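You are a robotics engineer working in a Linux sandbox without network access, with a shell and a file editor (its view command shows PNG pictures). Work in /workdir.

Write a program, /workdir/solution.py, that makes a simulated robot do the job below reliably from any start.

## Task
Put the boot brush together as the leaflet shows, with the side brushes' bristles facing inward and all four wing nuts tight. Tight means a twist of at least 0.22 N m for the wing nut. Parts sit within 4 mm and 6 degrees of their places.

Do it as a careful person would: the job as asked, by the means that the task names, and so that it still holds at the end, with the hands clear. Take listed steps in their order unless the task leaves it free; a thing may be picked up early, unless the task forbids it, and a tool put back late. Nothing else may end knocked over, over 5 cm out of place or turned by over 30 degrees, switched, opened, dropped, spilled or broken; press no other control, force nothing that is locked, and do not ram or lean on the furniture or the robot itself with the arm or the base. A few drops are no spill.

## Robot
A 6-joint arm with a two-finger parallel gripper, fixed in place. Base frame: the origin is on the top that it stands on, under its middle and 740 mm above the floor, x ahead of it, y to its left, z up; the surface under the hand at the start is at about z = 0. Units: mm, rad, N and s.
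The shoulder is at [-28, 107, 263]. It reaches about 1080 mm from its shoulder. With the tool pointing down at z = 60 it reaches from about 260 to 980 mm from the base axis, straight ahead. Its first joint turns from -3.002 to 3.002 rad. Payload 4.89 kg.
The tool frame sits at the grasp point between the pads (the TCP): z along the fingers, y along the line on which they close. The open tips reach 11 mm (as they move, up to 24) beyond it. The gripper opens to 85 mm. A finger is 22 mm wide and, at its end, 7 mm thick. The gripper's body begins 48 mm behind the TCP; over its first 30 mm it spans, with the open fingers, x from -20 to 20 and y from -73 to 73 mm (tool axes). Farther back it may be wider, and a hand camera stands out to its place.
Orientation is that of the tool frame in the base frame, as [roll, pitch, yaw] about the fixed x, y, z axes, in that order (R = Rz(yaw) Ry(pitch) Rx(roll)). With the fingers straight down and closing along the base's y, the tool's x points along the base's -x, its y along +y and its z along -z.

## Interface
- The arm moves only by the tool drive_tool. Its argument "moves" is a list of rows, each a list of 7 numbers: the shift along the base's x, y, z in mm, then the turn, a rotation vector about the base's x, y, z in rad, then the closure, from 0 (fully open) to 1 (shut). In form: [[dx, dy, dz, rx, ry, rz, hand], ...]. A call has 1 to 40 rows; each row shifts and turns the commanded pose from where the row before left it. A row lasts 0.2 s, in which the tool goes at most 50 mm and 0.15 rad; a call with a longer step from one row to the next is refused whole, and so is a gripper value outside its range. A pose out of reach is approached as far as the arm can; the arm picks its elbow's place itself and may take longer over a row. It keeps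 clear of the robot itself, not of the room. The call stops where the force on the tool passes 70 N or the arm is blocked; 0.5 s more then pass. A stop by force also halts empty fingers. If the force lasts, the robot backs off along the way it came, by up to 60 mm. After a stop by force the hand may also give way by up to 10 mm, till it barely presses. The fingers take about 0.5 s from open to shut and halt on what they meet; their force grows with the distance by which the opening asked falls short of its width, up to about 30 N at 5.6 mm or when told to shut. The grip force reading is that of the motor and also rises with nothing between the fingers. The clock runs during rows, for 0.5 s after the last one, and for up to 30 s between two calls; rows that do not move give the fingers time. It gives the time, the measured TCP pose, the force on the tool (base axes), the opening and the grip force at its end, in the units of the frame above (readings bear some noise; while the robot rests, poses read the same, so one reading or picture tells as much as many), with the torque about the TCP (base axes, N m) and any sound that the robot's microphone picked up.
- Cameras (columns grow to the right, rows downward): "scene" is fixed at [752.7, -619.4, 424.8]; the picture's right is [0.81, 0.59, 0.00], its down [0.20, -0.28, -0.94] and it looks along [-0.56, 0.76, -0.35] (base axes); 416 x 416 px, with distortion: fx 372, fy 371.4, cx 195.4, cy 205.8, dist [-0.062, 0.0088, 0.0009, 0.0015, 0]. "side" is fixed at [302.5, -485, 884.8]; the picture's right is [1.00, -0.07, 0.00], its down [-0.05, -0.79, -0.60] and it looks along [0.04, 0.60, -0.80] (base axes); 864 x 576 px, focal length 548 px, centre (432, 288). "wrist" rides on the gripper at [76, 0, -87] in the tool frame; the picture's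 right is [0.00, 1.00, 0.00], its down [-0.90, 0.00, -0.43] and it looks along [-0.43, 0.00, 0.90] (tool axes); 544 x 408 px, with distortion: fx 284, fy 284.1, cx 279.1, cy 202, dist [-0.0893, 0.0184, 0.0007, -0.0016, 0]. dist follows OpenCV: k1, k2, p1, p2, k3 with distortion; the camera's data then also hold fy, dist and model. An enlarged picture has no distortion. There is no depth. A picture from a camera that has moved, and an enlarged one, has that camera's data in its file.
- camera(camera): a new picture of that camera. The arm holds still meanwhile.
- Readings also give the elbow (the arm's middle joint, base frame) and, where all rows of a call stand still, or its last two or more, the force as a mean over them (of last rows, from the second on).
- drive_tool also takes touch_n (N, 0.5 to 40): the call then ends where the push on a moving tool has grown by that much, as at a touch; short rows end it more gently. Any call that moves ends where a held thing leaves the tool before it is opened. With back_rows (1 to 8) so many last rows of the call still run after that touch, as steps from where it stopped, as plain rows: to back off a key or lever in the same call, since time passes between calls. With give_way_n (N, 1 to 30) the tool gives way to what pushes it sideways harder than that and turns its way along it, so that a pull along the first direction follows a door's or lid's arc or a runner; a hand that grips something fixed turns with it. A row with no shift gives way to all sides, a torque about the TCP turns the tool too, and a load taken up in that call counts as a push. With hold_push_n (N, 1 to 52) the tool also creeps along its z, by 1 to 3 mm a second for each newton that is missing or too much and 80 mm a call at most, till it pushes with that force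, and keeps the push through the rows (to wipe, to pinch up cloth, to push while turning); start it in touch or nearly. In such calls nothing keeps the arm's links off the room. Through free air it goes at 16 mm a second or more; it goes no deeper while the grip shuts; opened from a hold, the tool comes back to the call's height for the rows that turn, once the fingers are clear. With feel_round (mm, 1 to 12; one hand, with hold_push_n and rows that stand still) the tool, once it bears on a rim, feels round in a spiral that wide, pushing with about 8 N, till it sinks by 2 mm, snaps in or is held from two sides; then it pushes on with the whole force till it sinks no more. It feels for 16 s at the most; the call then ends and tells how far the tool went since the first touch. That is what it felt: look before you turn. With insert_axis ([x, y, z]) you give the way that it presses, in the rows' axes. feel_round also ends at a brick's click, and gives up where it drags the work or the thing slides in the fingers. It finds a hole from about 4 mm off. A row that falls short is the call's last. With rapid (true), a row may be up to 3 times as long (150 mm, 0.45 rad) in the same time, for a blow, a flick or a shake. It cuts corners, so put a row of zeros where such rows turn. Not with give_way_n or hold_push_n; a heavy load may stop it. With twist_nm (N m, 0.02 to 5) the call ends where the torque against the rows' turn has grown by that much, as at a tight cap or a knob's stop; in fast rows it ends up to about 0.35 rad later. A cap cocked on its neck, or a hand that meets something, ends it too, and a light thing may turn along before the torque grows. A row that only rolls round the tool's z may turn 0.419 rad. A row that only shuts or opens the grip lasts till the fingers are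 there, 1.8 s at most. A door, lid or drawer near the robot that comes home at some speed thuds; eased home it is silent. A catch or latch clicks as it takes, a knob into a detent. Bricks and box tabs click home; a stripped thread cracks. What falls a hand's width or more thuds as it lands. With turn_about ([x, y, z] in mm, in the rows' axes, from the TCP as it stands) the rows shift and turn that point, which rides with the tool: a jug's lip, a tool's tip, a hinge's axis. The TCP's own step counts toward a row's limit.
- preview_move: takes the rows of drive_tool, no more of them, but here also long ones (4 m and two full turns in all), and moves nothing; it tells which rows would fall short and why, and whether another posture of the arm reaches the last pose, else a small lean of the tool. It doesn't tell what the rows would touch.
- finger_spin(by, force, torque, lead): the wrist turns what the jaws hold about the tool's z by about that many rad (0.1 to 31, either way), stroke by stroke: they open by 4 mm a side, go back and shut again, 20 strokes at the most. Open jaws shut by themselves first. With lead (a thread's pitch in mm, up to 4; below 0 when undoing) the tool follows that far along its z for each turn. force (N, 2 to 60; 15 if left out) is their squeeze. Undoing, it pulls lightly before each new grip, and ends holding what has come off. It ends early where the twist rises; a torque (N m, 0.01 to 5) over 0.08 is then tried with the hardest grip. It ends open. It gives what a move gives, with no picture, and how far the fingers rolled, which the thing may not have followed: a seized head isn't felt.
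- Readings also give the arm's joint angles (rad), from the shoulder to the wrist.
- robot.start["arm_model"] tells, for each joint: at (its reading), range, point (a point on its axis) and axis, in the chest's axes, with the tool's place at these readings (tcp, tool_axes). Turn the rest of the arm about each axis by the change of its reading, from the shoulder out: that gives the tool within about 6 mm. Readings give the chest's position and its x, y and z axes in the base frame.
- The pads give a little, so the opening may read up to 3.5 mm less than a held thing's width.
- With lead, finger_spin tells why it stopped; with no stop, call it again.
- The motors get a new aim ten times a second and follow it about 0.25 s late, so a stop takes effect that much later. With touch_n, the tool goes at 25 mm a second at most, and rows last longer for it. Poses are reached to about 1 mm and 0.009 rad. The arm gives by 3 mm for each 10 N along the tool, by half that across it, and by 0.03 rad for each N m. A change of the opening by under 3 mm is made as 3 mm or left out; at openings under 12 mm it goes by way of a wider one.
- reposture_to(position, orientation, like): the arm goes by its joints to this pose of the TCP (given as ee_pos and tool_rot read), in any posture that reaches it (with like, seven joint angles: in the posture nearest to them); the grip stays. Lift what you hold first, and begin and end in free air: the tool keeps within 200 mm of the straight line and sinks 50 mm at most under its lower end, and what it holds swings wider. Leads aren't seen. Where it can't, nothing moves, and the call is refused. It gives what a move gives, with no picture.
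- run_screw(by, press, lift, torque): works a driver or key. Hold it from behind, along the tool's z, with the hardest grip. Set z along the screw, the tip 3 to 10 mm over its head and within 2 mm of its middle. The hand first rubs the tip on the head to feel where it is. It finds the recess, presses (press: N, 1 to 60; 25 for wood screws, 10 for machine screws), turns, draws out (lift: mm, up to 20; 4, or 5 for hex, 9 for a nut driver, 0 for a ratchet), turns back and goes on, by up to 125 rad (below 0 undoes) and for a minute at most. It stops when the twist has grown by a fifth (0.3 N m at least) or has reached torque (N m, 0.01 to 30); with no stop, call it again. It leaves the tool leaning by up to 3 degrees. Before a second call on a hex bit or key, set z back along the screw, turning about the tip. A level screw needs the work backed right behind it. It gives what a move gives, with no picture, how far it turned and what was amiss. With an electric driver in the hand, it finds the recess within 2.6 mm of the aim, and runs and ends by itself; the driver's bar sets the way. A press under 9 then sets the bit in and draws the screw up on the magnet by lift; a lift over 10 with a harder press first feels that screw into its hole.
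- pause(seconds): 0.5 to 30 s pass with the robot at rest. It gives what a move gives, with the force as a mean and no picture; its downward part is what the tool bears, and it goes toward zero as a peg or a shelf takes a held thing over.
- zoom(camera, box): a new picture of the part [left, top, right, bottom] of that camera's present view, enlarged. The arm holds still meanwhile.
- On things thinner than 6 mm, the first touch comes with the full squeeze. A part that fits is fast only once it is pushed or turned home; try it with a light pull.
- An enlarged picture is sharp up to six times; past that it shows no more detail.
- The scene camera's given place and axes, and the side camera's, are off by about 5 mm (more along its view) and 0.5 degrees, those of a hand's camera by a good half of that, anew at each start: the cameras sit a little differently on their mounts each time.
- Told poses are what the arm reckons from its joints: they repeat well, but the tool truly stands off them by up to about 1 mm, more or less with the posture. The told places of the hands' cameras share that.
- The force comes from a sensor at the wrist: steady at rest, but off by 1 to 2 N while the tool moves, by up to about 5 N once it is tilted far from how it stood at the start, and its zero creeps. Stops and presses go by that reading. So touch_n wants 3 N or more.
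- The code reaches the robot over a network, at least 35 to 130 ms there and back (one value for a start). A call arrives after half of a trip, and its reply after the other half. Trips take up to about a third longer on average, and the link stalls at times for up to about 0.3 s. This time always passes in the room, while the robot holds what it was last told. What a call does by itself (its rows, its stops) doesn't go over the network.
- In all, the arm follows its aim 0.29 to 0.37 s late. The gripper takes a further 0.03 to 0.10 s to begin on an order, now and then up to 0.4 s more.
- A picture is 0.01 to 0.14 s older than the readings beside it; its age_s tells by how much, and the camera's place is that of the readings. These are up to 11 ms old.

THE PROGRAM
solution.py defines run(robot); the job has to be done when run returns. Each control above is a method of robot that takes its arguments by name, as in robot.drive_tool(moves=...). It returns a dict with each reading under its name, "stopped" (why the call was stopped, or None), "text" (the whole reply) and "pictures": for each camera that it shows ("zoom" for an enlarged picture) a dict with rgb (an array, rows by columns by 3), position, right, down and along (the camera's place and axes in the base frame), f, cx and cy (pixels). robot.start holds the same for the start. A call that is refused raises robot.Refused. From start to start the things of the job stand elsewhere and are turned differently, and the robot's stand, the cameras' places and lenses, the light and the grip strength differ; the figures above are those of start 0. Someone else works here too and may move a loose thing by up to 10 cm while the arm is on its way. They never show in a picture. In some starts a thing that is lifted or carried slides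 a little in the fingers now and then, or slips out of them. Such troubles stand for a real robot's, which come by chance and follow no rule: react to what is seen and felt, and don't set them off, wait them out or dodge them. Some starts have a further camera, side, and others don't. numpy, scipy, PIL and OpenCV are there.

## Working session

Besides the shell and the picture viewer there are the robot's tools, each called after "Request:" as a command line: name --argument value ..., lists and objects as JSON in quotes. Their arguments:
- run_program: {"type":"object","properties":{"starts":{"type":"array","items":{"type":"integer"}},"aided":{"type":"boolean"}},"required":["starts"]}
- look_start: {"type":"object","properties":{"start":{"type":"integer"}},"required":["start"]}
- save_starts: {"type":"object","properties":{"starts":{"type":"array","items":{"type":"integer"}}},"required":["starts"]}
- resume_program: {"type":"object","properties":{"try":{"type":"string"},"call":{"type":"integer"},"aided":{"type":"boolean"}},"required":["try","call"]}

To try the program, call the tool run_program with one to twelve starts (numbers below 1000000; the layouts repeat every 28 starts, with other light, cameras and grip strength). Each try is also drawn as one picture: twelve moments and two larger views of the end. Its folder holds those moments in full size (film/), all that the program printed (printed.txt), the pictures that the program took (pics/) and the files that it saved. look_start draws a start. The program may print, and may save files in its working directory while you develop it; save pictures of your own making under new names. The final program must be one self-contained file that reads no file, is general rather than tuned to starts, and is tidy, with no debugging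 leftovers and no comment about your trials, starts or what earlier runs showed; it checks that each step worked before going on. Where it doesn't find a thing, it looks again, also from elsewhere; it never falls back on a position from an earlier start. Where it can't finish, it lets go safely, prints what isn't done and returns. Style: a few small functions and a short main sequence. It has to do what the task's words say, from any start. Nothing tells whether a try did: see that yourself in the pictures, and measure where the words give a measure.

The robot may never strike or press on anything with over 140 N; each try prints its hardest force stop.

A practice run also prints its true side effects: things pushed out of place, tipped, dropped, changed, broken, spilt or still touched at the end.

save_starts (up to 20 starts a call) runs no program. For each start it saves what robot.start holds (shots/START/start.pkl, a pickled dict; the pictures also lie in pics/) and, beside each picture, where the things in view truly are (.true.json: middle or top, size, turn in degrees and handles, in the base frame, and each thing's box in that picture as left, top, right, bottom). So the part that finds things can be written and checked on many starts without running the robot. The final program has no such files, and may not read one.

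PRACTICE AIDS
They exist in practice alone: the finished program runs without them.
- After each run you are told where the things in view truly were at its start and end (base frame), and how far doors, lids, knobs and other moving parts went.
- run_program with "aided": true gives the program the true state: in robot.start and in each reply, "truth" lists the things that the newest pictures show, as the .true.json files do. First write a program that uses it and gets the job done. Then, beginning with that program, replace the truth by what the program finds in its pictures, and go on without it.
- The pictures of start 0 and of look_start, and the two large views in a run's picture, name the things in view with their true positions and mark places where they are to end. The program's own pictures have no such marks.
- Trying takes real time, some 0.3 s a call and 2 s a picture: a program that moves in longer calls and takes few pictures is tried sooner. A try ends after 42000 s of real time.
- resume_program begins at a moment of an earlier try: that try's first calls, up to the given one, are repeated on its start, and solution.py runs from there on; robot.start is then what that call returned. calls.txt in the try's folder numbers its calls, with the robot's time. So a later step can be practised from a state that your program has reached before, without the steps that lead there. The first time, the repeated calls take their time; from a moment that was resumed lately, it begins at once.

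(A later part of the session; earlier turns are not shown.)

```bash
cd /workdir; cat src/s5_bench.py
```

```text
from s4_arm import *
# ---------------------------------------------------------------- knowing the bench and moving over it

HAND_MARGINS = np.array([0, 0, 0, 0, 2, 2, 3, 3, 4, 4, 10, 10])


class Part:
    def __init__(self, shape, pose):
        self.shape, self.pose = shape, pose

    @property
    def boxes(self):
        return self.pose @ self.shape.boxes

    @property
    def middle(self):
        return corners(self.boxes).mean(0)

    @property
    def bottom(self):
        return apply(self.pose, self.shape.hull)[:, 2].min()

    @property
    def rest(self):
        return max(self.shape.rests, key=lambda rest: rest.pose[2, :3] @ self.pose[2, :3])


class Bench:
    """Where everything is believed to be, and the looks and moves that keep clear of it."""

    def __init__(self, robot):
        self.arm, self.mount = Arm(robot), np.eye(4)
        self.plate = self.leaflet = self.held = None
        self.loose, self.fitted, self.doubtful, self.failed_picks = [], [], [], []
        self.lens = self.look()

    def things(self, without=None):
        return [part for part in (self.plate, self.leaflet, *self.fitted, *self.loose) if part not in (None, without)]

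    def obstacles(self, without=None):
        floor = [raised(TABLE, -1.5)]
        if self.plate:
            floor.append(raised(self.plate.pose @ BOARD, -1.5))
        if not self.leaflet:
            floor.append(box((-900, 1200), (-1200, 1200), (0, 150)))
        return np.concatenate([floor, *(part.boxes for part in self.things(without))])

    def room(self, tool, gap, posture, obstacles):
        """How far hand and wrist stay from the obstacles and the robot's body, beyond their own margins."""
        boxes = np.concatenate([tool @ hand_boxes(gap), wrist_boxes(tool, posture)])
        return min((clearance(boxes, obstacles) - HAND_MARGINS).min(), clearance(boxes, ROBOT_BODY).min() - 8)

    def is_open_air(self, tool, posture, obstacles):
        if self.room(tool, self.arm.opening, posture, obstacles) < 10:
            return False
        held = self.held
        return not held or clearance(tool @ inv(held.grasp) @ held.shape.boxes, np.r_[obstacles, ROBOT_BODY]).min() > 12

    def route(self, goal):
        """Up, across and down to the goal, as low as is clear; None if there is no such way."""
        arm, obstacles = self.arm, self.obstacles(self.held)
        radial = unit((arm.aim[:3, 3] - SHOULDER)[:2])
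        for outward, inward, height in product((0, 80, -60), (0, 60, 130, -80), (110, 150, 180, 210, 250, 300, 380)):
            up, over = (raised(pose, max(0, height - pose[2, 3])) for pose in (frame(*outward * radial) @ arm.aim, goal))
            rise, across = straight(arm.aim, up), arc(up, over, arm.posture, inward)
            if (all(in_reach(pose, arm.posture) for pose in across[::-1])
                    and all(self.is_open_air(pose, arm.posture, obstacles) for pose in (rise[0 if outward else -1:] + across)[::-1])
                    and arm.can_follow(path := rise + across + straight(over, goal))):
                return path
        return None

    def go(self, goal):
        """Travels to the goal; tells whether there was a way."""
        if path := self.route(goal):
            self.arm.run(path)
        return bool(path)

    def adopt(self, posture):
        """Changes the wrist's posture, in free air well away from the leaflet; tells whether that worked."""
        x, y = (self.plate.pose[:3, 3] - SHOULDER)[:2]
        beside = frame(*SHOULDER[:2], yaw=max(np.arctan2(y, x) - 0.8, -0.8))
        if posture != self.arm.posture and any(self.go(beside @ frame(340, 0, 250, yaw) @ DOWN) for yaw in (pi / 2, -pi / 2)):
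            self.arm.flip()
        return posture == self.arm.posture

    def move_plate(self, pose):
        pose = frame(*pose[:2, 3], BOARD_TOP, heading_of(pose))
        for part in self.fitted:
            part.pose = pose @ inv(self.plate.pose) @ part.pose
        self.plate.pose = pose

    def look(self, at=None, zoom=1):
        """A picture of the hand camera, if need be enlarged around a point."""
        arm = self.arm
        if zoom == 1:
            return View(arm.robot.camera(camera="wrist")["pictures"]["wrist"], arm.pose, arm.gap, self.mount)
        size = np.array(self.lens.image.shape[1::-1])
        middle = self.lens.project(apply(self.lens.tool @ inv(arm.pose), at))
        corner = np.clip(middle - size / zoom / 2, 0, size - size / zoom)
        reply = arm.robot.zoom(camera="wrist", box=np.r_[corner, corner + size / zoom].astype(int).tolist())
        return View(reply["pictures"]["zoom"], arm.pose, arm.gap, self.mount)

    def view_from_above(self, point, away, heading, period=pi):
        """Brings the camera over a point, as near to the heading and as straight above as the arm allows."""
        choices = sorted(product(np.arange(-4, 4) * pi / 4, (0.18, 0, 0.35, -0.2, 0.55, -0.4)),
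                         key=lambda c: abs(np.sin(c[0] * pi / period)) + 2.5 * abs(c[1] - 0.18))
        goals = [frame(*point, heading + turn, lean) @ frame(x=60 - 0.18 * away, z=away) @ DOWN for turn, lean in choices]
        for posture in (self.arm.posture, -self.arm.posture):
            obstacles = self.obstacles()
            usable = (goal for goal in goals if in_reach(goal, posture) and self.is_open_air(goal, posture, obstacles))
            if any(self.adopt(posture) and self.go(goal) for goal in islice(usable, 6)):
                return


def find_plate(bench):
    """Finds the plate from high up, then fits it and the hand camera's mount to views from all sides."""
    arm = bench.arm
    arm.move(raised(arm.aim, max(0, 380 - arm.aim[2, 3])))
    for turn in (0.2, -0.4, 0.8, -1.0, 1.4):
        arm.run(arc(arm.aim, frame(yaw=turn) @ frame(410, 0, 460, 0, 0.3) @ DOWN, arm.posture, 0))
        views = [bench.look()]
        found = EdgeMap(views, frame(yaw=turn) @ frame(400, 0, BOARD_TOP + 3), (560, 900)).candidates(PLATE, np.eye(4))
        fits = [fit(views, PLATE, pose @ frame(z=-3, yaw=yaw), (10, 10, 3, 0.01, 0.01, 0.1), 8)
                for pose in found[:3] for yaw in (0, pi)]
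        if fits and (best := max(fits, key=lambda f: f.quality)).quality > 0.55:
            break
    else:
        raise Setback("the plate is not to be seen")
    bench.plate = Part(PLATE, frame(*best.pose[:2, 3], BOARD_TOP, heading_of(best.pose)))
    return views


def heading_of(pose):
    return np.arctan2(pose[1, 0], pose[0, 0])


def find_leaflet(bench, views):
    guesses = [bench.plate.pose @ frame(x, y, -BOARD_TOP) for x in range(-140, 200, 20) for y in (226, 242)]
    best = max((fit(views, LEAFLET, guess, (20, 15, 1, 0.001, 0.001, 0.06), 12) for guess in guesses), key=lambda f: f.quality)
    if best.quality < 0.5:
        best.pose = bench.plate.pose @ frame(0, 225, -BOARD_TOP) @ np.diag([2.0, 1, 1, 1])
    bench.leaflet = Part(LEAFLET, best.pose)


def calibrate(bench, views):
    plate = bench.plate
    for turn, x in ((pi / 2, 0), (0, -40), (-pi / 2, 0), (pi, 40)):
        bench.view_from_above(apply(plate.pose, [x, 0, 0]), 240, heading_of(plate.pose) + turn, 2 * pi)
        views = [*views, bench.look()]
    result = fit(views, PLATE, plate.pose, (8, 8, 0.3, 0.001, 0.001, 0.02), 9, mount=bench.mount)
    if result.quality < 0.55:
        raise Setback("the plate does not match its pictures")
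    plate.pose, bench.mount, bench.lens = result.pose, result.mount, views[-1]


def with_bristles_seen(views, shape, pose):
    """Of a pose and its twin, the one that has the bristles where the pictures are black."""
    def blackness(pose):
        points = apply(pose @ shape.boxes[-1], list(product(np.linspace(-0.8, 0.8, 7), repeat=3)))
        body, votes = [faces(pose @ shape.boxes[0])], [[0.3]]
        for view in views:
            black = view.sample(view.project(points)[None])[0].mean(1) < 0.5 * np.median(view.image[::8, ::8])
            votes.append(np.where(hidden(points, view.eye, body), 0.3, black)[view.shows(points)])
        return np.concatenate(votes).mean() - (Part(shape, pose).bottom < -6)
    return max((pose, pose @ shape.twin), key=blackness)


def fit_loose(views, shape, guess, others=(), reach=7.0):
    """Fits a part with the slope that was guessed, unless the pictures clearly show another."""
    pivot = frame(*Part(shape, guess).middle)
    level = fit(views, shape, guess, (10, 10, 6, 0.002, 0.002, 0.2), reach, others, pivot)
    tilted = fit(views, shape, level.pose, (10, 10, 6, 0.15, 0.15, 0.2), reach, others, pivot)
    best = tilted if tilted.quality > level.quality + 0.06 else level
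    return best.quality * min(1, best.sightings / 1.2), Part(shape, with_bristles_seen(views, shape, best.pose))


def could_lie_so(bench, part, others):
    """Whether the part touches the table, the board, the plate or a bar, without lying deep in anything."""
    others = [other for other in others if other not in (part, bench.plate, bench.leaflet)]
    ground = [TABLE, bench.plate.pose @ BOARD, bench.plate.boxes[0]]
    gaps = clearance(np.array([*ground, *(block for other in others if other.shape is not NUT for block in other.boxes)]), part.boxes)
    apart = np.concatenate([ROBOT_BODY, *(other.boxes for other in others if other.shape is NUT)])
    return -7 < gaps.min() < 7 and clearance(part.boxes, apart).min() > -3


def list_loose(bench, found):
    """Keeps the best fits, as many of each kind as there are, that leave room for one another; weak ones count as doubtful."""
    bench.loose, bench.doubtful, board = [], [], (bench.plate.pose @ BOARD)[None]
    for quality, part in sorted(found, key=lambda item: max(0, clearance(board, item[1].boxes)[0]) / 600 - item[0]):
        known = [other for other in bench.things() if other.shape is part.shape]
        if len(known) < part.shape.count and could_lie_so(bench, part, bench.things()):
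            if quality > (0.4 if part.shape is NUT else 0.55):
                bench.loose.append(part)
            elif all(distance(part.pose, other.pose) > 35 for other in known + bench.doubtful if other.shape is part.shape):
                bench.doubtful.append(part)


def measure_plate(bench, views):
    """Follows the plate, which the work on it may have shifted."""
    others = [part for part in (bench.held, *bench.fitted) if part]
    result = max((fit(views, PLATE, bench.plate.pose, (shift, shift, 0.2, 0.0005, 0.0005, shift / 300), 1.7 * shift, others)
                  for shift in (1.5, 4, 8)), key=lambda f: f.quality)
    if result.quality < 0.4:
        raise Setback("the plate has moved")
    bench.move_plate(result.pose)


def look_over(bench, spots, period):
    """Views of spots in the plate's frame, each given with a distance and a heading."""
    plate, views = bench.plate.pose, []
    for *spot, away, heading in spots:
        bench.view_from_above(apply(plate, spot), away, heading_of(plate) + heading, period)
        views.append(bench.look())
    return views


def survey(bench, lost=None, seats=()):
    """Looks over the whole table and lists the loose parts; one of the lost kind may lie anyhow, or be on a seat."""
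    spots = ((-290, 90), (-290, -70), (-290, -230), (0, -150), (0, 30), (290, 90), (290, -70), (290, -230), (270, -360))
    views, found = look_over(bench, [(x, y, 20, 290, pi / 2) for x, y in spots], pi), []
    if lost:
        views += look_over(bench, [(x, 1.5 * y - 8, 90, 160, np.sign(-y) * pi / 2) for x, y in STUDS], 2 * pi)
    measure_plate(bench, views)
    plate = bench.plate.pose
    edge_map = EdgeMap(views, plate @ frame(0, -100), (960, 720))
    for shape in KINDS:
        if shape.count > sum(part.shape is shape for part in bench.fitted):
            for rest in shape.rests if shape is NUT else shape.rests[:1]:
                found += [fit_loose(views, shape, guess, bench.fitted)
                          for guess in edge_map.candidates(shape, rest.pose)[:shape.count + 10]]
    list_loose(bench, found)
    if lost:
        known = np.concatenate([part.boxes for part in bench.things() if part.shape is not lost or part in bench.fitted])
        volume = EdgeVolume(EdgeMap(views, plate @ frame(0, -100, -BOARD_TOP), (960, 720), 2.5), known)
        guesses = [raised(plate @ seat, rise) for seat in seats for rise in (0, 6)]
        guesses += [guess for rest in lost.rests for guess in volume.candidates(lost, rest.pose)[:15]]
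        list_loose(bench, found + [fit_loose(views, lost, guess, bench.fitted, 4) for guess in guesses])
    return views
```

```bash
cd /workdir; cat src/s7_fitting.py src/s8_main.py
```

```text
from s6_handling import *
# ---------------------------------------------------------------- putting the parts on

NUT_SEAT = 109.0
LEAD = 1.25 / (2 * pi)
TIGHT = 0.45
HUB_GRASPS = grasps_of(NUT, NUT.rests[:1], (0,))


def measure_hold(bench, view):
    """Finds how the held part sits in the fingers."""
    part = bench.held
    if abs(bench.arm.gap - part.width) > 3:
        raise Setback(f"the {part.shape.name} has slipped")
    pads, spread = view.tool @ frame(z=15), (5, 1.5, 1, 0.01, 0.04, 0.1 if part.shape is NUT else 0.02)
    result = max((fit([view], part.shape, view.tool @ inv(part.grasp), np.multiply(spread, wider), reach, pivot=pads)
                  for wider, reach in ((1, 3), (3, 10))), key=lambda f: f.quality)
    if result.quality < (0.4 if part.shape is NUT else 0.5):
        raise Setback(f"the {part.shape.name} has slid in the fingers")
    part.pose, part.grasp = result.pose, inv(result.pose) @ view.tool


def line_up(bench, seat):
    """Holds the part beside its studs, if possible outside the work, to see both in one picture."""
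    for aside in sorted((-45, 45), key=lambda y: -norm(apply(seat, [0, y, 0])[:2] - [0, 90])):
        beside = bench.plate.pose @ raised(seat, STUD_TOP + 18 - seat[2, 3]) @ frame(y=aside)
        if bench.go(beside @ bench.held.grasp):
            view = bench.look()
            measure_hold(bench, view)
            return measure_plate(bench, [view])
    raise Setback("there is no clear way to the studs")


def slide_on(bench, seat):
    """Lowers the held bar over its two studs or pins; tells whether it came down to its seat."""
    arm, bar = bench.arm, bench.held
    hole = apply(seat, [bar.shape.hole, 0, 0])
    entry = min(PINS, key=lambda pin: norm(pin[:2] - hole[:2]))[2] - seat[2, 3]

    def tool(height, x=0.0, y=0.0, twist=0.0):
        return bench.plate.pose @ seat @ frame(x, y, height, twist / bar.shape.hole) @ bar.grasp

    arm.move(tool(STUD_TOP + 18 - seat[2, 3]))
    arm.move(tool(entry + 18))
    for search in [(0, 0, 0), (1.3, 0, 0), (-1.3, 0, 0), (0, 1.3, 0), (0, -1.3, 0), (0, 0, 1.3), (0, 0, -1.3)]:
        arm.settle(tool(entry + 3, *search), bar.shape.hole)
        if not arm.feel(raised(arm.aim, -10), 12):
            for force, within in ((10, 2), (20, min(12, entry - 6))):
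                arm.feel(raised(arm.aim, tool(-5)[2, 3] - arm.aim[2, 3]), force)
                if arm.pose[2, 3] < tool(within)[2, 3]:
                    return True
            break
    arm.feel(raised(arm.aim, tool(entry + 18)[2, 3] - arm.aim[2, 3]), 25)
    return False


def confirm(bench, part, seat, view):
    """Counts the part as fitted if the view shows it on its seat."""
    target = bench.plate.pose @ seat
    fits = (fit([view], part.shape, target @ frame(yaw=yaw), (1, 1, 3, 0.01, 0.03, 0.03), 3, bench.fitted)
            for yaw in (np.arange(-3, 4) / 10 if part.shape is NUT else [0]))
    result = max(fits, key=lambda f: f.quality)
    if result.quality < 0.45 or distance(result.pose, target) > 3.5:
        raise Setback(f"the {part.shape.name} is not on its seat")
    count_fitted(bench, part, seat)


def count_fitted(bench, part, seat):
    part.pose = bench.plate.pose @ seat
    bench.loose.remove(part)
    bench.fitted.append(part)


def already_on(bench, shape, seats, rise):
    """A loose part that is on the studs, no more than `rise` above one of the seats, and that seat."""
    holes = np.array([[-shape.hole, 0, 0], [shape.hole, 0, 0]])
    for part, seat in product(bench.loose, seats):
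        offset = inv(bench.plate.pose @ seat) @ part.pose
        if part.shape is shape and tilt(offset) < 0.25 and (abs(apply(offset, holes) - holes) < (3, 3, rise)).all():
            return part, seat
    return None


def shows_hole(shape, grasp):
    x, _, z = max(apply(inv(grasp), [[x, 0, shape.height] for x in (-shape.hole, shape.hole)]), key=lambda p: p[0])
    return 30 < x < 71 + 0.14 * (z + 87)


def fit_bar(bench, shape, seats):
    if found := already_on(bench, shape, seats, 3):
        return count_fitted(bench, *found)
    grasps = [grasp for grasp in grasps_of(shape, shape.rests[:1], (0, 0.2, 0.4, 0.6)) if shows_hole(shape, grasp[0])]
    seat = take(bench, shape, seats, grasps)
    bar = bench.held
    for _ in range(3):
        line_up(bench, seat)
        if slide_on(bench, seat):
            let_go(bench)
            return confirm(bench, bar, seat, bench.look())
    raise Setback(f"the {shape.name} does not go onto its studs")


def measure_stud(bench, seat, view):
    top = bench.plate.pose @ frame(*seat[:2, 3], STUD_TOP)
    result = fit([view], STUD, top, (1.5, 1.5, 0.01, 0.001, 0.001, 0.001), 1.5, [bench.held])
    if result.quality > 0.4:
        bench.move_plate(result.pose @ inv(top) @ bench.plate.pose)


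def start_thread(bench, seat):
    """Sets the held nut on its stud and turns it; lets go of it if the thread then holds against a pull."""
    arm, nut, entry = bench.arm, bench.held, STUD_TOP - NUT_SEAT

    def tool(height, turn=0.0):
        return bench.plate.pose @ seat @ frame(z=height, yaw=-turn) @ nut.grasp

    arm.settle(tool(entry + 24), 0, 0.8)
    view = bench.look(apply(bench.plate.pose @ seat, [0, 0, entry + 18]), 4)
    measure_hold(bench, view)
    measure_stud(bench, seat, view)
    arm.settle(tool(entry + 3), 0, 0.35)
    arm.feel(raised(arm.aim, -9), 5)
    height = arm.pose[2, 3] - tool(0)[2, 3] - 0.7
    arm.follow([tool(height - LEAD * turn, turn) for turn in np.linspace(0, 1.25 * pi, 30)], twist_nm=0.25)
    nut.pose = arm.pose @ inv(nut.grasp)
    if arm.feel(raised(arm.aim, 5), 5):
        bench.held = None
        arm.grip(46)
        arm.roll(-pi)
    else:
        arm.move(raised(arm.aim, 20))


def run_down(bench, nut):
    """Turns a nut in half turns, with the pads on its hub, until the twist rises; returns the grasp."""
    arm = bench.arm
    grasp = min((grasp for grasp, _ in HUB_GRASPS), key=lambda grasp: abs(step_between(nut.pose @ grasp, arm.aim)[5]))
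    for _ in range(16):
        arm.settle(nut.pose @ grasp, 0, 0.9)
        if abs(arm.grip(0) - 17) > 4:
            raise Setback("the fingers missed the wing nut's hub")
        height, turn = nut.pose[2, 3] - BOARD_TOP - NUT_SEAT, 1.2 - arm_state(arm.aim, arm.posture)[0][5]
        sink = np.clip(height, 0, LEAD * turn)
        if not arm.roll(turn, sink, 0.4 if height > 2 else 0.25, twist_nm=0.18):
            return grasp
        nut.pose = nut.pose @ frame(z=-sink, yaw=pi - turn)
        arm.grip(46)
        arm.roll(-pi)
    raise Setback("the wing nut turns without end")


def tighten(bench, nut, grasp):
    """Twists on in small steps, with the pads' edges against the wings, until two readings in a row say tight."""
    arm, twists = bench.arm, [0.0, bench.arm.twist]
    while len(twists) < 25 and min(twists[-2:]) < TIGHT:
        arm.roll(0.07 if twists[-1] < TIGHT else 0.02, stride=0.04)
        twists.append(arm.twist)
    nut.pose = arm.pose @ frame(yaw=-0.48) @ inv(grasp)
    arm.roll(-0.1)
    arm.grip(46)
    arm.move(raised(arm.aim, 30))
    if min(twists[-2:]) < TIGHT:
        raise Setback("the wing nut does not come tight")


def fit_nut(bench, shape, seats):
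    if found := already_on(bench, shape, seats, 12):
        nut, seat = found
        if (not inspect(bench, nut) or approach(bench, nut, HUB_GRASPS, [nut.pose], 0.14) is None
                or bench.arm.feel(raised(nut.pose @ nut.grasp, 2), 5)):
            raise Setback("the wing nut on the stud cannot be gripped")
    else:
        seat, nut = take(bench, shape, seats, HUB_GRASPS, -2.38), bench.held
        for _ in range(4):
            if bench.held:
                line_up(bench, seat)
                start_thread(bench, seat)
        if bench.held:
            raise Setback("the thread does not catch")
    nut.pose = frame(*(bench.plate.pose @ seat)[:2, 3], nut.pose[2, 3], heading_of(nut.pose))
    tighten(bench, nut, run_down(bench, nut))
    seat = frame(*seat[:3, 3], heading_of(inv(bench.plate.pose) @ nut.pose))
    confirm(bench, nut, seat, bench.look(apply(bench.plate.pose @ seat, [0, 0, 10]), 3))
from s7_fitting import *
# ---------------------------------------------------------------- the job

def seats_at(x, y, z, yaw=0.0, ways=2):
    return [frame(x, y, z, yaw + 2 * pi * k / ways) for k in range(ways)]


STEPS = [*((fit_bar, SOLE, seats_at(0, y, PLATE_TOP)) for y in (15, 63, -33)),
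         *((fit_bar, RAIL, seats_at(x, 15, 22, pi / 2)) for x in (-105, 105)),
         *((fit_bar, SIDE, seats_at(x, 15, 52, np.sign(x) * pi / 2, 1)) for x in (-105, 105)),
         *((fit_bar, TOP, seats_at(x, 15, 97, pi / 2)) for x in (-105, 105)),
         *((fit_nut, NUT, seats_at(x, y, NUT_SEAT, ways=12)) for x, y in STUDS),
         (fit_bar, SCRAPER, seats_at(0, -72.5, PLATE_TOP))]


def put_back(bench):
    """Sets the held part down on a free place, or else on whatever lies below it."""
    arm, part = bench.arm, bench.held
    arm.feel(raised(arm.aim, max(0, 185 - arm.aim[2, 3])), 25)
    obstacles = bench.obstacles(part)
    for target in free_places(bench, part, part.rest.pose):
        tool = target @ part.grasp
        if in_reach(tool, arm.posture) and bench.room(tool, part.width + 5, arm.posture, obstacles) > 0 and bench.route(raised(tool, 45)):
            return set_down(bench, target)
    arm.feel(raised(arm.aim, -arm.aim[2, 3]), 4)
    let_go(bench)


def free_hand(bench):
    """Puts back what the hand still holds and takes it up out of the way."""
    arm = bench.arm
    if bench.held and arm.grip(0) > 2.5:
        put_back(bench)
    if bench.held:
        bench.loose.remove(bench.held)
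    bench.held = None
    arm.grip(np.clip(arm.gap + 5, 20, 85))
    arm.feel(way_in(arm.aim, np.clip(190 - arm.aim[2, 3], 0, 50)), 20)
    arm.feel(raised(arm.aim, max(0, 190 - arm.aim[2, 3])), 20)


def persist(bench, attempts, action):
    """Calls the action with the number of setbacks so far until it has none; tells whether it came to that."""
    for setbacks in range(attempts):
        try:
            action(setbacks)
            return True
        except (Setback, bench.arm.robot.Refused) as trouble:
            print(f"Setback: {trouble}")
    return False


def get_bearings(bench):
    views = find_plate(bench)
    calibrate(bench, views)
    find_leaflet(bench, views + survey(bench))


def do_step(bench, setbacks):
    step, shape, seats = STEPS[len(bench.fitted)]
    if setbacks:
        free_hand(bench)
        survey(bench, shape, seats)
    step(bench, shape, seats)


def assemble(bench):
    while len(bench.fitted) < len(STEPS) and persist(bench, 7, lambda setbacks: do_step(bench, setbacks)):
        pass


def run(robot):
    bench = Bench(robot)
    if persist(bench, 3, lambda setbacks: get_bearings(bench)):
        assemble(bench)
    persist(bench, 3, lambda setbacks: free_hand(bench))
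    missing = [shape.name for _, shape, _ in STEPS[len(bench.fitted):]]
    print(f"Not done; still to be fitted: {', '.join(missing)}." if missing else "The boot brush is assembled.")
```

```bash
cd /workdir; cat src/s2_models.py; cat dev/hook.py; cat dev/cl.sh; cat dev/e13.py
```

```text
from s1_geometry import *
# ---------------------------------------------------------------- models of the parts and the hand

BOARD_TOP = 9.0
PLATE_TOP = 8.0
BRISTLE_TOP = 46.0
STUD_TOP = 117.0
STUDS = list(product((-105, 105), (-33, 63)))
PINS = [(x, y, STUD_TOP) for x, y in STUDS] + [(-105, 15, 19), (105, 15, 19), (-60, -72.5, 33), (60, -72.5, 33)]
TABLE = box((-900, 1200), (-1200, 1200), (-200, 0))
BOARD = box((-387, 387), (-197, 117), (-50, 0))
DOWN = frame(pitch=pi)


def circle(radius, x=0.0, y=0.0, sides=24):
    angles = np.arange(sides) * 2 * pi / sides
    return np.c_[x + radius * np.cos(angles), y + radius * np.sin(angles)]


def rectangle(length, width):
    return np.array([[1, 1], [-1, 1], [-1, -1], [1, -1]]) * [length / 2, width / 2]


class Shape:
    """A rigid thing: sampled edges to match, convex solids that hide edges, boxes to keep clear of, ways to rest.

    A row of `edges` holds a point, the tangent, the normals of the two faces, whether the edge shows
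    only as an outline, and its weight.
    """

    def __init__(self, name, boxes, **facts):
        self.name, self.boxes = name, np.array(boxes)
        self.edges, self.hull, self.solids, self.rests = np.zeros((0, 14)), np.zeros((0, 3)), [], []
        vars(self).update(facts)

    def add_prism(self, polygon, low, high, weights, pose=np.eye(4), spacing=4.0, solid=True):
        """The weights are those of the top rim, the bottom rim and the upright outlines."""
        following = np.roll(polygon, -1, 0)
        normals = np.c_[unit(following - polygon)[:, ::-1] * [1, -1], np.zeros(len(polygon))] * solid
        up, rows = np.array([0, 0, 1]), []
        for a, b, normal, previous in zip(polygon, following, normals, np.roll(normals, 1, 0)):
            lines = [((*a, high), (*b, high), up, normal, 0), ((*a, low), (*b, low), -up, normal, 0),
                     ((*a, low), (*a, high), previous, normal, 1)]
            for (start, end, first, second, outline), weight in zip(lines, weights):
                start, end = apply(pose, [start, end])
                count = max(1, round(norm(end - start) / spacing)) if weight else 0
                rows += [[*start + (end - start) * (k + 0.5) / count, *unit(end - start),
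                          *pose[:3, :3] @ first, *pose[:3, :3] @ second, outline, weight] for k in range(count)]
        self.edges = np.vstack([self.edges, *rows])
        self.hull = np.vstack([self.hull, apply(pose, [(*point, z) for point in polygon for z in (low, high)])])
        if solid:
            sides = np.c_[normals, -(normals[:, :2] * polygon).sum(1)]
            self.solids.append(np.vstack([sides, [0, 0, 1, -high], [0, 0, -1, low]]) @ inv(pose))
        return self

    def grounded(self, pose):
        """The pose shifted so that the thing stands on z = 0, centred on the origin."""
        points = apply(pose, self.hull)
        return frame(*-(points.min(0) + points.max(0))[:2] / 2, -points[:, 2].min()) @ pose

    def resting(self, turn, tips, width=None, tip_over=0.0):
        """A way to lie on a flat top, to be gripped along the top's y.

        `tips` are heights for the fingertips, `width` is the thing's width between them, and `tip_over`
        is a roll about the top's x after which the thing falls on toward upright.
        """
        pose = self.grounded(turn)
        return SimpleNamespace(pose=pose, tips=tips, width=width or np.ptp(apply(pose, self.hull)[:, 1]), tip_over=tip_over)


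def make_bar(name, count, size, hole, rests, bristles=(), twin=np.eye(4)):
    """A bar along x with two upright holes; its frame lies on its underside, midway between them.

    `twin` turns a brush so that its body stays where it is and its bristles point the other way.
    """
    length, width, height = size
    body = box((-length / 2, length / 2), (-width / 2, width / 2), (0, height))
    bar = Shape(name, [body, *bristles], count=count, height=height, hole=hole, twin=twin)
    bar.add_prism(rectangle(length - 0.3, width - 0.3), 0.3, height - 0.2, (1, 0.3, 0.5))
    for x in (-hole, hole):
        bar.add_prism(circle(4.9, x, sides=16), 0, height, (1.5, 1.5, 0), solid=False)
    bar.solids += [faces(block) for block in bristles]
    bar.hull = corners(bar.boxes)
    bar.rests = [bar.resting(frame(roll=roll), *facts) for roll, *facts in rests]
    return bar


def make_nut():
    """The wings spread along x; the frame lies on the underside of the hub."""
    nut = Shape("wing nut", [box((-8.3, 8.3), (-8.3, 8.3), (0, 12.5)), box((-20.3, 20.3), (-1.8, 1.8), (4.5, 20.5))],
                count=4, height=12.5, hole=0, twin=np.eye(4))
    nut.add_prism(circle(8.3, sides=36), 0.3, 12.2, (1, 1, 1), spacing=1.5)
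    nut.add_prism(circle(4.4), 0, 12.5, (1, 1, 0), solid=False)
    wing = np.array([(8.3, 3), (13.7, 4.5), (20.3, 13), (20, 19.5), (17.65, 20.5), (13.7, 20.2), (8.3, 12.85)])
    for yaw in (0, pi):
        nut.add_prism(wing, -1.75, 1.75, (1, 1, 1), frame(yaw=yaw, roll=pi / 2), spacing=1.5)
    lying = [frame(roll=pi / 2) @ frame(yaw=spin) for spin in (-0.33, 0.33)]
    nut.rests = [nut.resting(np.eye(4), (3.5,)), *(nut.resting(turn, (1.5,)) for turn in (*lying, frame(roll=2.255)))]
    return nut


def make_plate():
    posts = [box((x - 4, x + 4), (y - 4, y + 4), (0, top)) for x, y, top in PINS]
    plate = Shape("plate", [box((-135, 135), (-87, 87), (0, PLATE_TOP)), *posts])
    plate.add_prism(rectangle(270, 174), 0, 6.3, (1, 0, 0), spacing=6)
    for x, y, top in PINS:
        plate.add_prism(circle(3, x, y, 20), top - 1, top, (1, 0, 0))
        plate.add_prism(circle(3.9, x, y, 48), 6.6, top - 2, (0, 0, 1), spacing=6)
    return plate


def make_leaflet():
    panel = frame(y=-96, roll=-pi / 6) @ box((-210, 210), (0, 150), (0, 306))
    return Shape("leaflet", [panel]).add_prism(np.array([(-96, 0), (96, 0), (57, 265)]), -210, 210, (1, 1, 1),
                                               frame(yaw=pi / 2, roll=pi / 2), spacing=8)


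PLATE = make_plate()
LEAFLET = make_leaflet()
SOLE = make_bar("sole brush", 3, (234, 36, 14), 105, [(0, (17, 24), 30), (pi / 2, (22,), None, -0.9), (pi, (26,), None, -0.9)],
                [box((-86, 86), (-15, 15), (14, 38))], frame(z=14, pitch=pi))
RAIL = make_bar("spacer rail", 2, (136, 28, 30), 48, [(0, (16, 24.5)), (pi / 2, (18,), None, -0.95)])
SIDE = make_bar("side brush", 2, (136, 24, 45), 48, [(0, (18, 29)), (pi / 2, (17,), None, -1.0), (-pi / 2, (36,), None, 0.9)],
                [box((-62, 62), (12, 42), (4, 41))], frame(yaw=pi))
TOP = make_bar("top bar", 2, (136, 28, 12), 48, [(0, (2.5,)), (pi / 2, (17,), None, -0.7)])
SCRAPER = make_bar("mud scraper bar", 1, (150, 16, 40), 60, [(0, (18, 26)), (pi / 2, (2.5,), None, -pi / 2)])
NUT = make_nut()
STUD = Shape("stud", []).add_prism(circle(3), -1, 0, (1, 0, 0))
KINDS = (SOLE, RAIL, SIDE, TOP, SCRAPER, NUT)


def fingertip(gap):
    """How far the fingertips reach beyond the TCP at this opening."""
    return np.sqrt(57.5 ** 2 - (gap / 2 - 5.5) ** 2) - 33.3


def hand_boxes(gap):
    """The hand in the tool frame: the two pads first, then their links, the body and the camera."""
    pad, tip = gap / 2, fingertip(gap)
    finger = [box((-11, 11), (pad, pad + 7), (tip - 38, tip)), box((-8, 8), (pad + 7, pad + 13.5), (tip - 39, tip - 15)),
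              box((-18, 18), (pad + 1, pad + 31), (tip - 66, tip - 34)), box((-20, 20), (0, 63 + pad / 4), (-86, -46))]
    fingers = [frame(yaw=yaw) @ block for block in finger for yaw in (0, pi)]
    return np.array([*fingers, box((-38, 38), (-42, 42), (-170, -76)), box((38, 100), (-20, 20), (-125, -78))])
import pickle, time as _time, traceback as _tb, sys as _sys
LOG=open('log.txt','w'); SHOTS=[]; TRUTH={}; STATE={}
np.set_printoptions(suppress=True,precision=2,linewidth=200)
def log(*a): print('%6.1f'%STATE.get('clock',0),*a,file=LOG,flush=True)
def caller(n=3):
    return '/'.join(f.name for f in _tb.extract_stack()[::-1] if f.name not in('caller','call','_fit','follow','run','_run','<module>','move','<listcomp>','<genexpr>','_init','_si','feel'))[:60].split('/main')[0]
class Spy:
    def __init__(s,r): s.r=r; s.start=r.start; s.Refused=r.Refused; s.n=0
    def __getattr__(s,name):
        def call(**kw):
            s.n+=1; out=getattr(s.r,name)(**kw); STATE['clock']=out.get('clock',STATE.get('clock',0)); STATE['last']=out
            for t in out.get('truth') or []: TRUTH[(t['name'],tuple(np.round(np.array(t['centre'])/8)))]=t
            if name=='preview_move':
                if 'every row' not in out['text'] and STATE.get('clock')!=STATE.get('pv'): STATE['pv']=STATE.get('clock'); log('#%d preview'%s.n,out['text'][:150].replace('\n',' '))
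            elif name not in('camera','zoom'):
                STATE['q']=out['joint angles']
                if STATE.get('quiet'): pass
                elif len(kw)>1 and name!='reposture_to' and 'run_down' not in caller() or 'tighten' in caller()[:12] and len(kw['moves'])==2 and out['wrist_torque'][2]>.4 or out['stopped'] or 'out of reach' in out['text'] or STATE.get('verbose'):
                    log('#%d'%s.n,name,{k:v for k,v in kw.items() if k not in('moves','like','position','orientation')},'->',(out['stopped'] or '')[:48],out['ee_pos'],'F',out['wrist_force'],'M',out['wrist_torque'],'gap',out['finger_gap'],out.get('sound') or '',caller())
            return out
        return call
_vinit=View.__init__
def _init(self,picture,tool,gap,mount):
    _vinit(self,picture,tool,gap,mount); self.id=len(SHOTS)
    p=dict(picture); p['rgb']=cv2.imencode('.jpg',p['rgb'][...,::-1],[1,96])[1]
    SHOTS.append(dict(tag=caller(),pic=p,pose=tool,gap=gap,mount=mount,clock=STATE.get('clock'),truth=STATE['last'].get('truth'),fits=[]))
View.__init__=_init
_fit0=fit
def _fit(views,shape,guess,*a,**k):
    r=_fit0(views,shape,guess,*a,**k); c=caller()
    if c.split('/')[0] not in('survey','find_plate','find_leaflet','detect','fit_loose'):
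        log('fit',shape.name,[v.id for v in views],'q %.2f'%r.quality,'d',step_between(np.eye(4),inv(guess)@r.pose)*[1,1,1,57.3,57.3,57.3],c.split('/')[:2])
        for v in views: SHOTS[v.id]['fits'].append((shape.name,r.pose,guess))
    return r
fit=_fit
_sinit=Setback.__init__
def _si(self,*a): log('SETBACK',*a,caller()); _sinit(self,*a)
Setback.__init__=_si
_survey=survey
def survey(b,*a):
    n=len(SHOTS); t=_time.process_time(); TRUTH.clear(); r=_survey(b,*a); P=b.plate.pose
    log('SURVEY shots %d cpu %.0f'%(n,_time.process_time()-t),' '.join(pstr(b,p) for p in b.loose if not a or p.shape is a[0]))
    if a and TRUTH: log('  TRUTH',' '.join('(%d,%d,%.1f|%d|%d)'%(*apply(inv(P),t['centre'])[:2].round(),t['foot_top_z'][0]-9,t['yaw']-np.degrees(heading_of(P)),t['tilt']) for t in TRUTH.values() if t['name']==a[0].name))
    for x in SHOTS[n:]: x['fits']+=[(p.shape.name,p.pose,p.pose) for p in b.loose]
    dump(b,'survey%d.pkl'%n)
    return r
def pstr(b,p):
    P=inv(b.plate.pose); return '%s(%d,%d,%.1f|%d|%d)'%(p.shape.name[:4],*apply(P,p.middle)[:2].round(),p.bottom-9,np.degrees(heading_of(P@p.pose)),np.degrees(tilt(p.pose)))
_inspect=inspect
def inspect(b,part):
    n=len(SHOTS); r=_inspect(b,part); log('INSPECT' if r else 'INSPECT-FAILED',pstr(b,part),'shots',n)
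    for x in SHOTS[n:]: x['fits'].append((part.shape.name,part.pose,part.pose))
    return r
_confirm=count_fitted
def count_fitted(b,part,*a):
    r=_confirm(b,part,*a); log('FITTED',part.shape.name,'call',b.arm.robot.n,'real %.0f'%(_time.time()-STATE['t0']))
    dump(b,'state%d.pkl'%len(b.fitted))
    return r
def dump(b,name):
    pickle.dump(dict(call=b.arm.robot.n,plate=b.plate.pose,mount=b.mount,leaflet=b.leaflet and b.leaflet.pose,loose=[(p.shape.name,p.pose) for p in b.loose],fitted=[(p.shape.name,p.pose) for p in b.fitted]),open(name,'wb'))
_rearrange=rearrange
def rearrange(b,part):
    was=pstr(b,part); r=_rearrange(b,part); log('REARRANGE',was,r,'gap',part.__dict__.get('width'),'->',pstr(b,part)); return r
_run=globals().get('run')
def run(robot):
    t0=STATE['t0']=_time.time()
    try: (globals().get('experiment') or _run)(Spy(robot))
    except Exception as e: log(_tb.format_exc()); print('CRASH',repr(e)[:100])
    finally:
        pickle.dump(SHOTS,open('shots.pkl','wb')); print('real %.0f s, cpu %.0f s, sim %.0f s, %d pictures'%(_time.time()-t0,_time.process_time(),STATE.get('clock',0),len(SHOTS)))
sed 's/\/do_step.*//; s/rearrange\/rearrange.*/rearrange/; s/\/take.*/\/take/; s/runs.0.._start//; s/stopped in row/row/; s/: the force on the tool changed//; s/drive_tool//; s/, /,/g; s/  */ /g; s/; the commanded pose is now the measured one//; s/touch_n/t/; s/'"'"'//g' | cut -c1-${1:-190}
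RNG={}; DROPPED=set()
_line_up=line_up
def line_up(b,seat):
    rng=RNG.setdefault(0,np.random.default_rng(int(abs(b.arm.robot.start['ee_pos'][0])*10)+SEED)); k=len(b.fitted)
    if k not in DROPPED:
        DROPPED.add(k)
        if rng.random()<P_DROP:
            for aside in sorted((-45,45),key=lambda y:-norm(apply(seat,[0,y,0])[:2]-[0,90])):
                path=b.route(b.plate.pose@raised(seat,STUD_TOP+18-seat[2,3])@frame(y=aside)@b.held.grasp)
                if path: break
            path=path+straight(path[-1],b.plate.pose@raised(seat,STUD_TOP+18-seat[2,3])@b.held.grasp,15)[:2]
            b.arm.run(path[:max(1,len(path)-rng.integers(0,8))])
            b.held.pose=b.arm.pose@inv(b.held.grasp); log('DROP',pstr(b,b.held),'call',b.arm.robot.n)
            b.arm.grip(b.arm.gap+25); b.arm.grip(0)
            raise Setback('dropped')
    _line_up(b,seat)
P_DROP=0.4; SEED=0
```

```bash
cd /workdir; for s in 2 3; do echo == $s; grep -n -i -B6 -A4 "touch\|met something" runs/023_start$s/log.txt | dev/cl.sh 200 | head -60; done
```

```text
== 2
== 3bash: dev/cl.sh: Permission denied
bash: dev/cl.sh: Permission denied
```

```bash
cd /workdir; for s in 2 3; do echo == $s; grep -n -B5 -A3 "met something" runs/023_start$s/log.txt | sh dev/cl.sh 200 | head -50; done
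```

```text
== 2
57- 322.4 fit spacer rail [34] q 0.69 d [ 0.63 -0.48 -0.28 0.08 0.48 -0.1 ] [confirm,fit_bar]
58- 322.4 FITTED spacer rail call 196 real 485
59- 328.4 INSPECT spac(190,31,-0.3|89|0) shots 35
60- 336.0 fit spacer rail [37] q 0.89 d [-0.19 -0.22 0. 0. 0. 0.06] [pick_up,take]
61- 341.6 #210 {t: 5} -> row 16 [450.0,151.9,61.0] F [0.3,-0.3,1.6] M [0.07,0.01,0.01] gap 43.9 pick_up/take
62: 341.6 SETBACK the fingers met something beside the spacer rail pick_up/take
63- 346.8 #212 {t: 20} -> [449.5,151.9,110.8] F [-0.2,0.0,-0.3] M [0.03,-0.01,0.0] gap 49.2 free_hand
64- 352.1 #213 {t: 20} -> [449.3,152.1,190.4] F [-0.1,-0.3,0.1] M [0.06,-0.03,0.0] gap 49.2 free_hand
65- 363.5 #223 preview would fall short: row 5,6,7,8,9 (row 5: the arm would meet the robots body; short by 24.0 mm and 0.105 rad; another posture of the arm reaches th
== 3
17- 142.0 fit sole brush [19] q 0.73 d [ 0.02 -0.24 0.09 0.02 0.48 -0.17] [confirm,fit_bar]
18- 142.0 FITTED sole brush call 82 real 261
19- 148.0 INSPECT sole(-245,-163,-0.1|179|0) shots 20
20- 164.1 fit sole brush [22] q 0.81 d [-1.57 -0.61 0. -0. 0. 0.04] [pick_up,take]
21- 167.3 #95 {t: 5} -> row 9 [63.2,267.3,68.1] F [-0.1,0.2,0.6] M [-0.02,0.0,0.02] gap 46.5 pick_up/take
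22: 167.3 SETBACK the fingers met something beside the sole brush pick_up/take
23- 172.4 #97 {t: 20} -> [63.1,267.0,118.0] F [0.0,0.4,-0.1] M [-0.05,0.01,-0.01] gap 51.1 free_hand
24- 177.5 #98 {t: 20} -> [63.1,266.9,189.7] F [0.2,0.2,0.0] M [-0.04,0.05,-0.01] gap 51.1 free_hand
25- 183.8 #105 preview would fall short: row 6,7 (row 6: the arm would meet the robots body; short by 22.0 mm and 0.017 rad; no clear posture reaches the last pose from he
--
271-1754.7 SURVEY shots 151 cpu 78 wing(129,121,-4.9|-8|129)
272-1754.7 TRUTH (129,120,-9.0|-7|81) (106,-33,109.0|59|0) (-104,63,109.0|88|0) (-104,-33,109.0|94|0)
273-1790.9 INSPECT wing(129,122,-8.3|-8|80) shots 164
274-1801.2 fit wing nut [166] q 0.57 d [ 0.43 -0.03 0.27 0.01 -0.25 -0.04] [pick_up,rearrange]
275-1806.1 #1243 {t: 5} -> row 13 [507.1,228.5,39.6] F [0.4,0.8,-1.0] M [-0.16,0.09,0.04] gap 50.8 pick_up/rearrange
276:1806.1 SETBACK the fingers met something beside the wing nut pick_up/rearrange
277-1811.2 #1245 {t: 20} -> [506.1,228.6,89.3] F [0.4,0.8,-1.3] M [-0.16,0.11,0.02] gap 56.1 free_hand
278-1817.5 #1246 {t: 20} -> [506.3,228.3,190.5] F [0.1,0.6,-1.1] M [-0.13,0.06,0.03] gap 56.1 free_hand
279-1862.0 fit plate [167,168,169,170,171,172,173,174,175,176,177,178,179] q 0.73 d [ 0.01 -0.09 0.01 -0.01 0.01 -0.09] [measure_plate,survey]
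--
282-1862.0 SURVEY shots 167 cpu 80 wing(129,121,-9.6|-8|81)
283-1862.0 TRUTH (129,121,-9.0|-7|81) (106,-33,109.0|59|0) (-104,63,109.0|88|0) (-104,-33,109.0|94|0)
284-1898.1 INSPECT wing(129,122,-9.0|-8|81) shots 180
285-1909.4 fit wing nut [182] q 0.60 d [ 0.43 -0.04 0.22 -0.01 -0.6 -0.09] [pick_up,rearrange]
286-1913.5 #1298 {t: 5} -> row 13 [507.6,228.7,39.5] F [-0.6,0.0,0.1] M [-0.02,-0.06,0.03] gap 46.8 pick_up/rearrange
287:1913.5 SETBACK the fingers met something beside the wing nut pick_up/rearrange
288-1918.6 #1300 {t: 20} -> [507.4,229.0,88.8] F [-0.2,0.3,-1.0] M [-0.08,0.03,0.04] gap 52.1 free_hand
289-1924.9 #1301 {t: 20} -> [507.1,228.5,189.1] F [-0.1,0.5,-1.4] M [-0.13,0.06,0.04] gap 52.1 free_hand
290-1969.6 fit plate [183,184,185,186,187,188,189,190,191,192,193,194,195] q 0.74 d [ 0.1 0.1 -0. -0.01 0.01 0.04] [measure_plate,survey]
--
293-1969.6 SURVEY shots 183 cpu 75 wing(128,122,-8.4|-6|85)
294-1969.6 TRUTH (129,121,-9.0|-7|81) (106,-33,109.0|59|0) (-104,63,109.0|88|0) (-104,-33,109.0|94|0)
295-2005.7 INSPECT wing(129,122,-8.7|-7|80) shots 196
296-2017.9 fit wing nut [198] q 0.60 d [-0.01 -0.02 0.15 -0.01 -0.03 -0.01] [pick_up,rearrange]
297-2022.1 #1353 {t: 5} -> row 13 [513.7,223.0,44.2] F [-0.3,-0.2,-1.0] M [-0.01,0.05,0.01] gap 56.1 pick_up/rearrange
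298:2022.1 SETBACK the fingers met something beside the wing nut pick_up/rearrange
299-2027.2 #1355 {t: 20} -> [523.2,213.8,93.4] F [-1.0,0.2,-1.0] M [-0.09,-0.05,0.02] gap 60.8 free_hand
300-2033.3 #1356 {t: 20} -> [522.8,214.1,190.4] F [-0.8,0.4,-1.2] M [-0.1,-0.02,0.01] gap 60.8 free_hand
301-2077.9 fit plate [199,200,201,202,203,204,205,206,207,208,209,210,211] q 0.72 d [-0.1 -0.05 0.04 -0.01 0.01 -0.03] [measure_plate,survey]
--
304-2077.9 SURVEY shots 199 cpu 81 wing(129,122,-9.2|-7|82)
305-2077.9 TRUTH (129,121,-9.0|-7|81) (106,-33,109.0|59|0) (-104,63,109.0|88|0) (-104,-33,109.0|94|0)
306-2114.0 INSPECT wing(129,122,-8.6|-7|80) shots 212
307-2126.6 fit wing nut [214] q 0.58 d [ 0.19 -0.03 0.1 0.01 0.17 0.03] [pick_up,rearrange]
308-2132.4 #1409 {t: 5} -> row 16 [514.4,222.7,41.2] F [-0.6,0.1,-0.1] M [-0.05,-0.03,0.05] gap 56.1 pick_up/rearrange
309:2132.4 SETBACK the fingers met something beside the wing nut pick_up/rearrange
310-2137.6 #1411 {t: 20} -> [523.1,213.4,89.2] F [-0.5,0.6,-1.1] M [-0.11,0.02,0.06] gap 60.8 free_hand
311-2143.8 #1412 {t: 20} -> [523.2,213.4,189.6] F [-0.4,0.6,-0.7] M [-0.13,0.01,0.05] gap 60.8 free_hand
312-2188.4 fit plate [215,216,217,218,219,220,221,222,223,224,225,226,227] q 0.73 d [ 0.06 0.04 0.04 -0.01 0.01 -0. ] [measure_plate,survey]
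--
```

```bash
cd /workdir; sed -n 59,75p runs/023_start2/log.txt | sh dev/cl.sh 260; echo; sed -n 19,34p runs/023_start3/log.txt | sh dev/cl.sh 260; grep -n "^ *20[5-9]\|^ *21[0-1]" runs/023_start2/calls.txt | cut -c1-300
```

```text
 328.4 INSPECT spac(190,31,-0.3|89|0) shots 35
 336.0 fit spacer rail [37] q 0.89 d [-0.19 -0.22 0. 0. 0. 0.06] [pick_up,take]
 341.6 #210 {t: 5} -> row 16 [450.0,151.9,61.0] F [0.3,-0.3,1.6] M [0.07,0.01,0.01] gap 43.9 pick_up/take
 341.6 SETBACK the fingers met something beside the spacer rail pick_up/take
 346.8 #212 {t: 20} -> [449.5,151.9,110.8] F [-0.2,0.0,-0.3] M [0.03,-0.01,0.0] gap 49.2 free_hand
 352.1 #213 {t: 20} -> [449.3,152.1,190.4] F [-0.1,-0.3,0.1] M [0.06,-0.03,0.0] gap 49.2 free_hand
 363.5 #223 preview would fall short: row 5,6,7,8,9 (row 5: the arm would meet the robots body; short by 24.0 mm and 0.105 rad; another posture of the arm reaches th
 406.0 fit plate [38,39,40,41,42,43,44,45,46,47,48,49,50] q 0.70 d [-0.19 0.52 0.06 -0. 0. 0.09] [measure_plate,survey]
 406.0 fit plate [38,39,40,41,42,43,44,45,46,47,48,49,50] q 0.70 d [-0.19 0.53 0.06 -0. 0. 0.1 ] [measure_plate,survey]
 406.0 fit plate [38,39,40,41,42,43,44,45,46,47,48,49,50] q 0.70 d [-0.19 0.53 0.06 -0. 0. 0.1 ] [measure_plate,survey]
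 406.0 SURVEY shots 38 cpu 73 spac(162,-23,-0.4|89|0)
 406.0 TRUTH (-104,15,22.0|180|0) (162,-24,0.0|0|0)
 441.7 INSPECT spac(162,-23,-0.5|89|0) shots 51
 449.4 fit spacer rail [53] q 0.88 d [ 0.12 -0.06 0. 0. -0.01 0.15] [pick_up,take]
 454.3 #270 {t: 5} -> [405.8,149.3,56.7] F [-0.3,-0.7,0.9] M [0.11,-0.05,0.04] gap 43.9 pick_up/take
 463.8 fit spacer rail [54] q 0.89 d [-0.59 -0.2 1.06 0.01 0.83 -0.26] [measure_hold,line_up]
 463.8 fit spacer rail [54] q 0.89 d [-0.67 -0.16 1.24 0.09 0.97 -0.27] [measure_hold,line_up]

 148.0 INSPECT sole(-245,-163,-0.1|179|0) shots 20
 164.1 fit sole brush [22] q 0.81 d [-1.57 -0.61 0. -0. 0. 0.04] [pick_up,take]
 167.3 #95 {t: 5} -> row 9 [63.2,267.3,68.1] F [-0.1,0.2,0.6] M [-0.02,0.0,0.02] gap 46.5 pick_up/take
 167.3 SETBACK the fingers met something beside the sole brush pick_up/take
 172.4 #97 {t: 20} -> [63.1,267.0,118.0] F [0.0,0.4,-0.1] M [-0.05,0.01,-0.01] gap 51.1 free_hand
 177.5 #98 {t: 20} -> [63.1,266.9,189.7] F [0.2,0.2,0.0] M [-0.04,0.05,-0.01] gap 51.1 free_hand
 183.8 #105 preview would fall short: row 6,7 (row 6: the arm would meet the robots body; short by 22.0 mm and 0.017 rad; no clear posture reaches the last pose from he
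 242.9 fit plate [23,24,25,26,27,28,29,30,31,32,33,34,35] q 0.66 d [-0.19 -0.14 0.13 -0. 0.01 -0. ] [measure_plate,survey]
 242.9 fit plate [23,24,25,26,27,28,29,30,31,32,33,34,35] q 0.66 d [-0.19 -0.14 0.13 -0. 0.01 -0. ] [measure_plate,survey]
 242.9 fit plate [23,24,25,26,27,28,29,30,31,32,33,34,35] q 0.66 d [-0.19 -0.14 0.13 -0. 0.01 -0. ] [measure_plate,survey]
 242.9 SURVEY shots 23 cpu 89 sole(252,-232,-10.5|58|3) sole(-203,-142,-0.3|0|0)
 242.9 TRUTH (1,14,8.0|180|0) (-202,-142,0.0|0|0) (254,-232,-9.0|-121|4)
 280.8 INSPECT sole(-202,-142,-0.3|-179|0) shots 36
 292.7 fit sole brush [38] q 0.87 d [-0.43 -0.27 0. 0. 0. -0.06] [pick_up,take]
 298.3 #236 {t: 5} -> [78.5,279.7,57.2] F [1.0,0.0,0.2] M [0.07,0.15,0.02] gap 46.5 pick_up/take
 318.1 fit sole brush [39] q 0.79 d [ 0.32 0. -0.05 0.01 0.51 0.03] [measure_hold,line_up]
205:205 332.1 s preview_move
206:206 336.0 s drive_tool
207:207 336.0 s camera
208:208 337.0 s drive_tool
209:209 337.9 s drive_tool
210:210 341.6 s drive_tool
211:211 342.7 s drive_tool
```

```bash
cd /workdir; cat dev/sv2.py; cat dev/d9.py; cat dev/d10.py; cd dev; python3 sv2.py 023_start3:164,165,166,182
```

```text
from sv import *
ims=[];labs=[]
for a in sys.argv[1:]:
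    run,ids=a.split(':'); S=shots(run)
    for i in map(int,ids.split(',')):
        ims.append(draw(view(S[i]),[(K[n],p) for n,p,g in S[i]['fits']])); labs.append('%s %d %s'%(run[4:],i,S[i]['tag'][:18]))
mont(ims,'/workdir/dev/m.png',3 if len(ims)<10 else 4,w=544 if len(ims)<10 else 410,labels=labs)
from d2 import *
import time,s5_bench
def replay(run,k,lost,nv=13):
    S,d,n=load(run,k); views=[view(x) for x in S[n:n+nv]]
    b=Bench.__new__(Bench); b.held=None; b.plate=Part(PLATE,d['plate']); b.leaflet=d['leaflet'] is not None and Part(LEAFLET,d['leaflet']) or None; b.fitted=[Part(K[a],p) for a,p in d['fitted']]; b.loose=[]; b.doubtful=[]
    it=iter([views[:9],views[9:]]); s5_bench.look_over=lambda *a:next(it)
    survey(b,lost); return b
def pstr(b,p):
    P=inv(b.plate.pose); return '%s(%d,%d,%.0f|%d)'%(p.shape.name[:2],*apply(P,p.middle)[:2].round(),p.bottom-9,np.degrees(tilt(p.pose)))
if __name__=='__main__':
    for a in sys.argv[1:]:
        run,k,x,y=a.split(':'); t=time.time(); b=replay(run,int(k),NUT)
        r=[i for i,p in enumerate(b.doubtful) if norm(apply(inv(b.plate.pose),p.middle)[:2]-[float(x),float(y)])<25]
        print(a,'%.0fs'%(time.time()-t),'rank',r,'of',len(b.doubtful),'LOOSE',*[pstr(b,p) for p in b.loose],'DOUBT',*[pstr(b,p) for p in b.doubtful[:6]],flush=True)
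from d9 import *
import s6_handling,re
def bench_at(run):
    S,d,n=load(run,0); b=Bench.__new__(Bench); b.held=None; b.plate=Part(PLATE,d['plate']); b.leaflet=None; b.fitted=[]; b.loose=[]; return S,b
fl=s6_handling.fit_loose; Q=[]
def spy(*a):
    r=fl(*a); Q.append(r[0]); return r
s6_handling.fit_loose=spy
for run in sys.argv[1:]:
    S,b=bench_at(run); out=[]
    for i,x in enumerate(S):
        if 'inspect' in x['tag'] and 'inspect' in S[i-1]['tag'] and x['pic']['f']>500 and x['fits'] and S[i-1]['fits'] and np.allclose(x['fits'][-1][1],S[i-1]['fits'][-1][1]):
            p=Part(NUT,frame(4,-3,3)@x['fits'][-1][1]@frame(yaw=1,roll=.5)); Q.clear(); t=time.time(); r=locate(b,p,[view(S[i-1]),view(x)])
            out.append('%d:q%.2f/%.2f t%d %s %.0fs'%(i,max(Q[:13]),max(Q),np.degrees(tilt(x['fits'][-1][1])),None if r is None else '%.1f'%norm(Part(NUT,r).middle-Part(NUT,x['fits'][-1][1]).middle),time.time()-t))
    print(run,*out,sep='; ')
```

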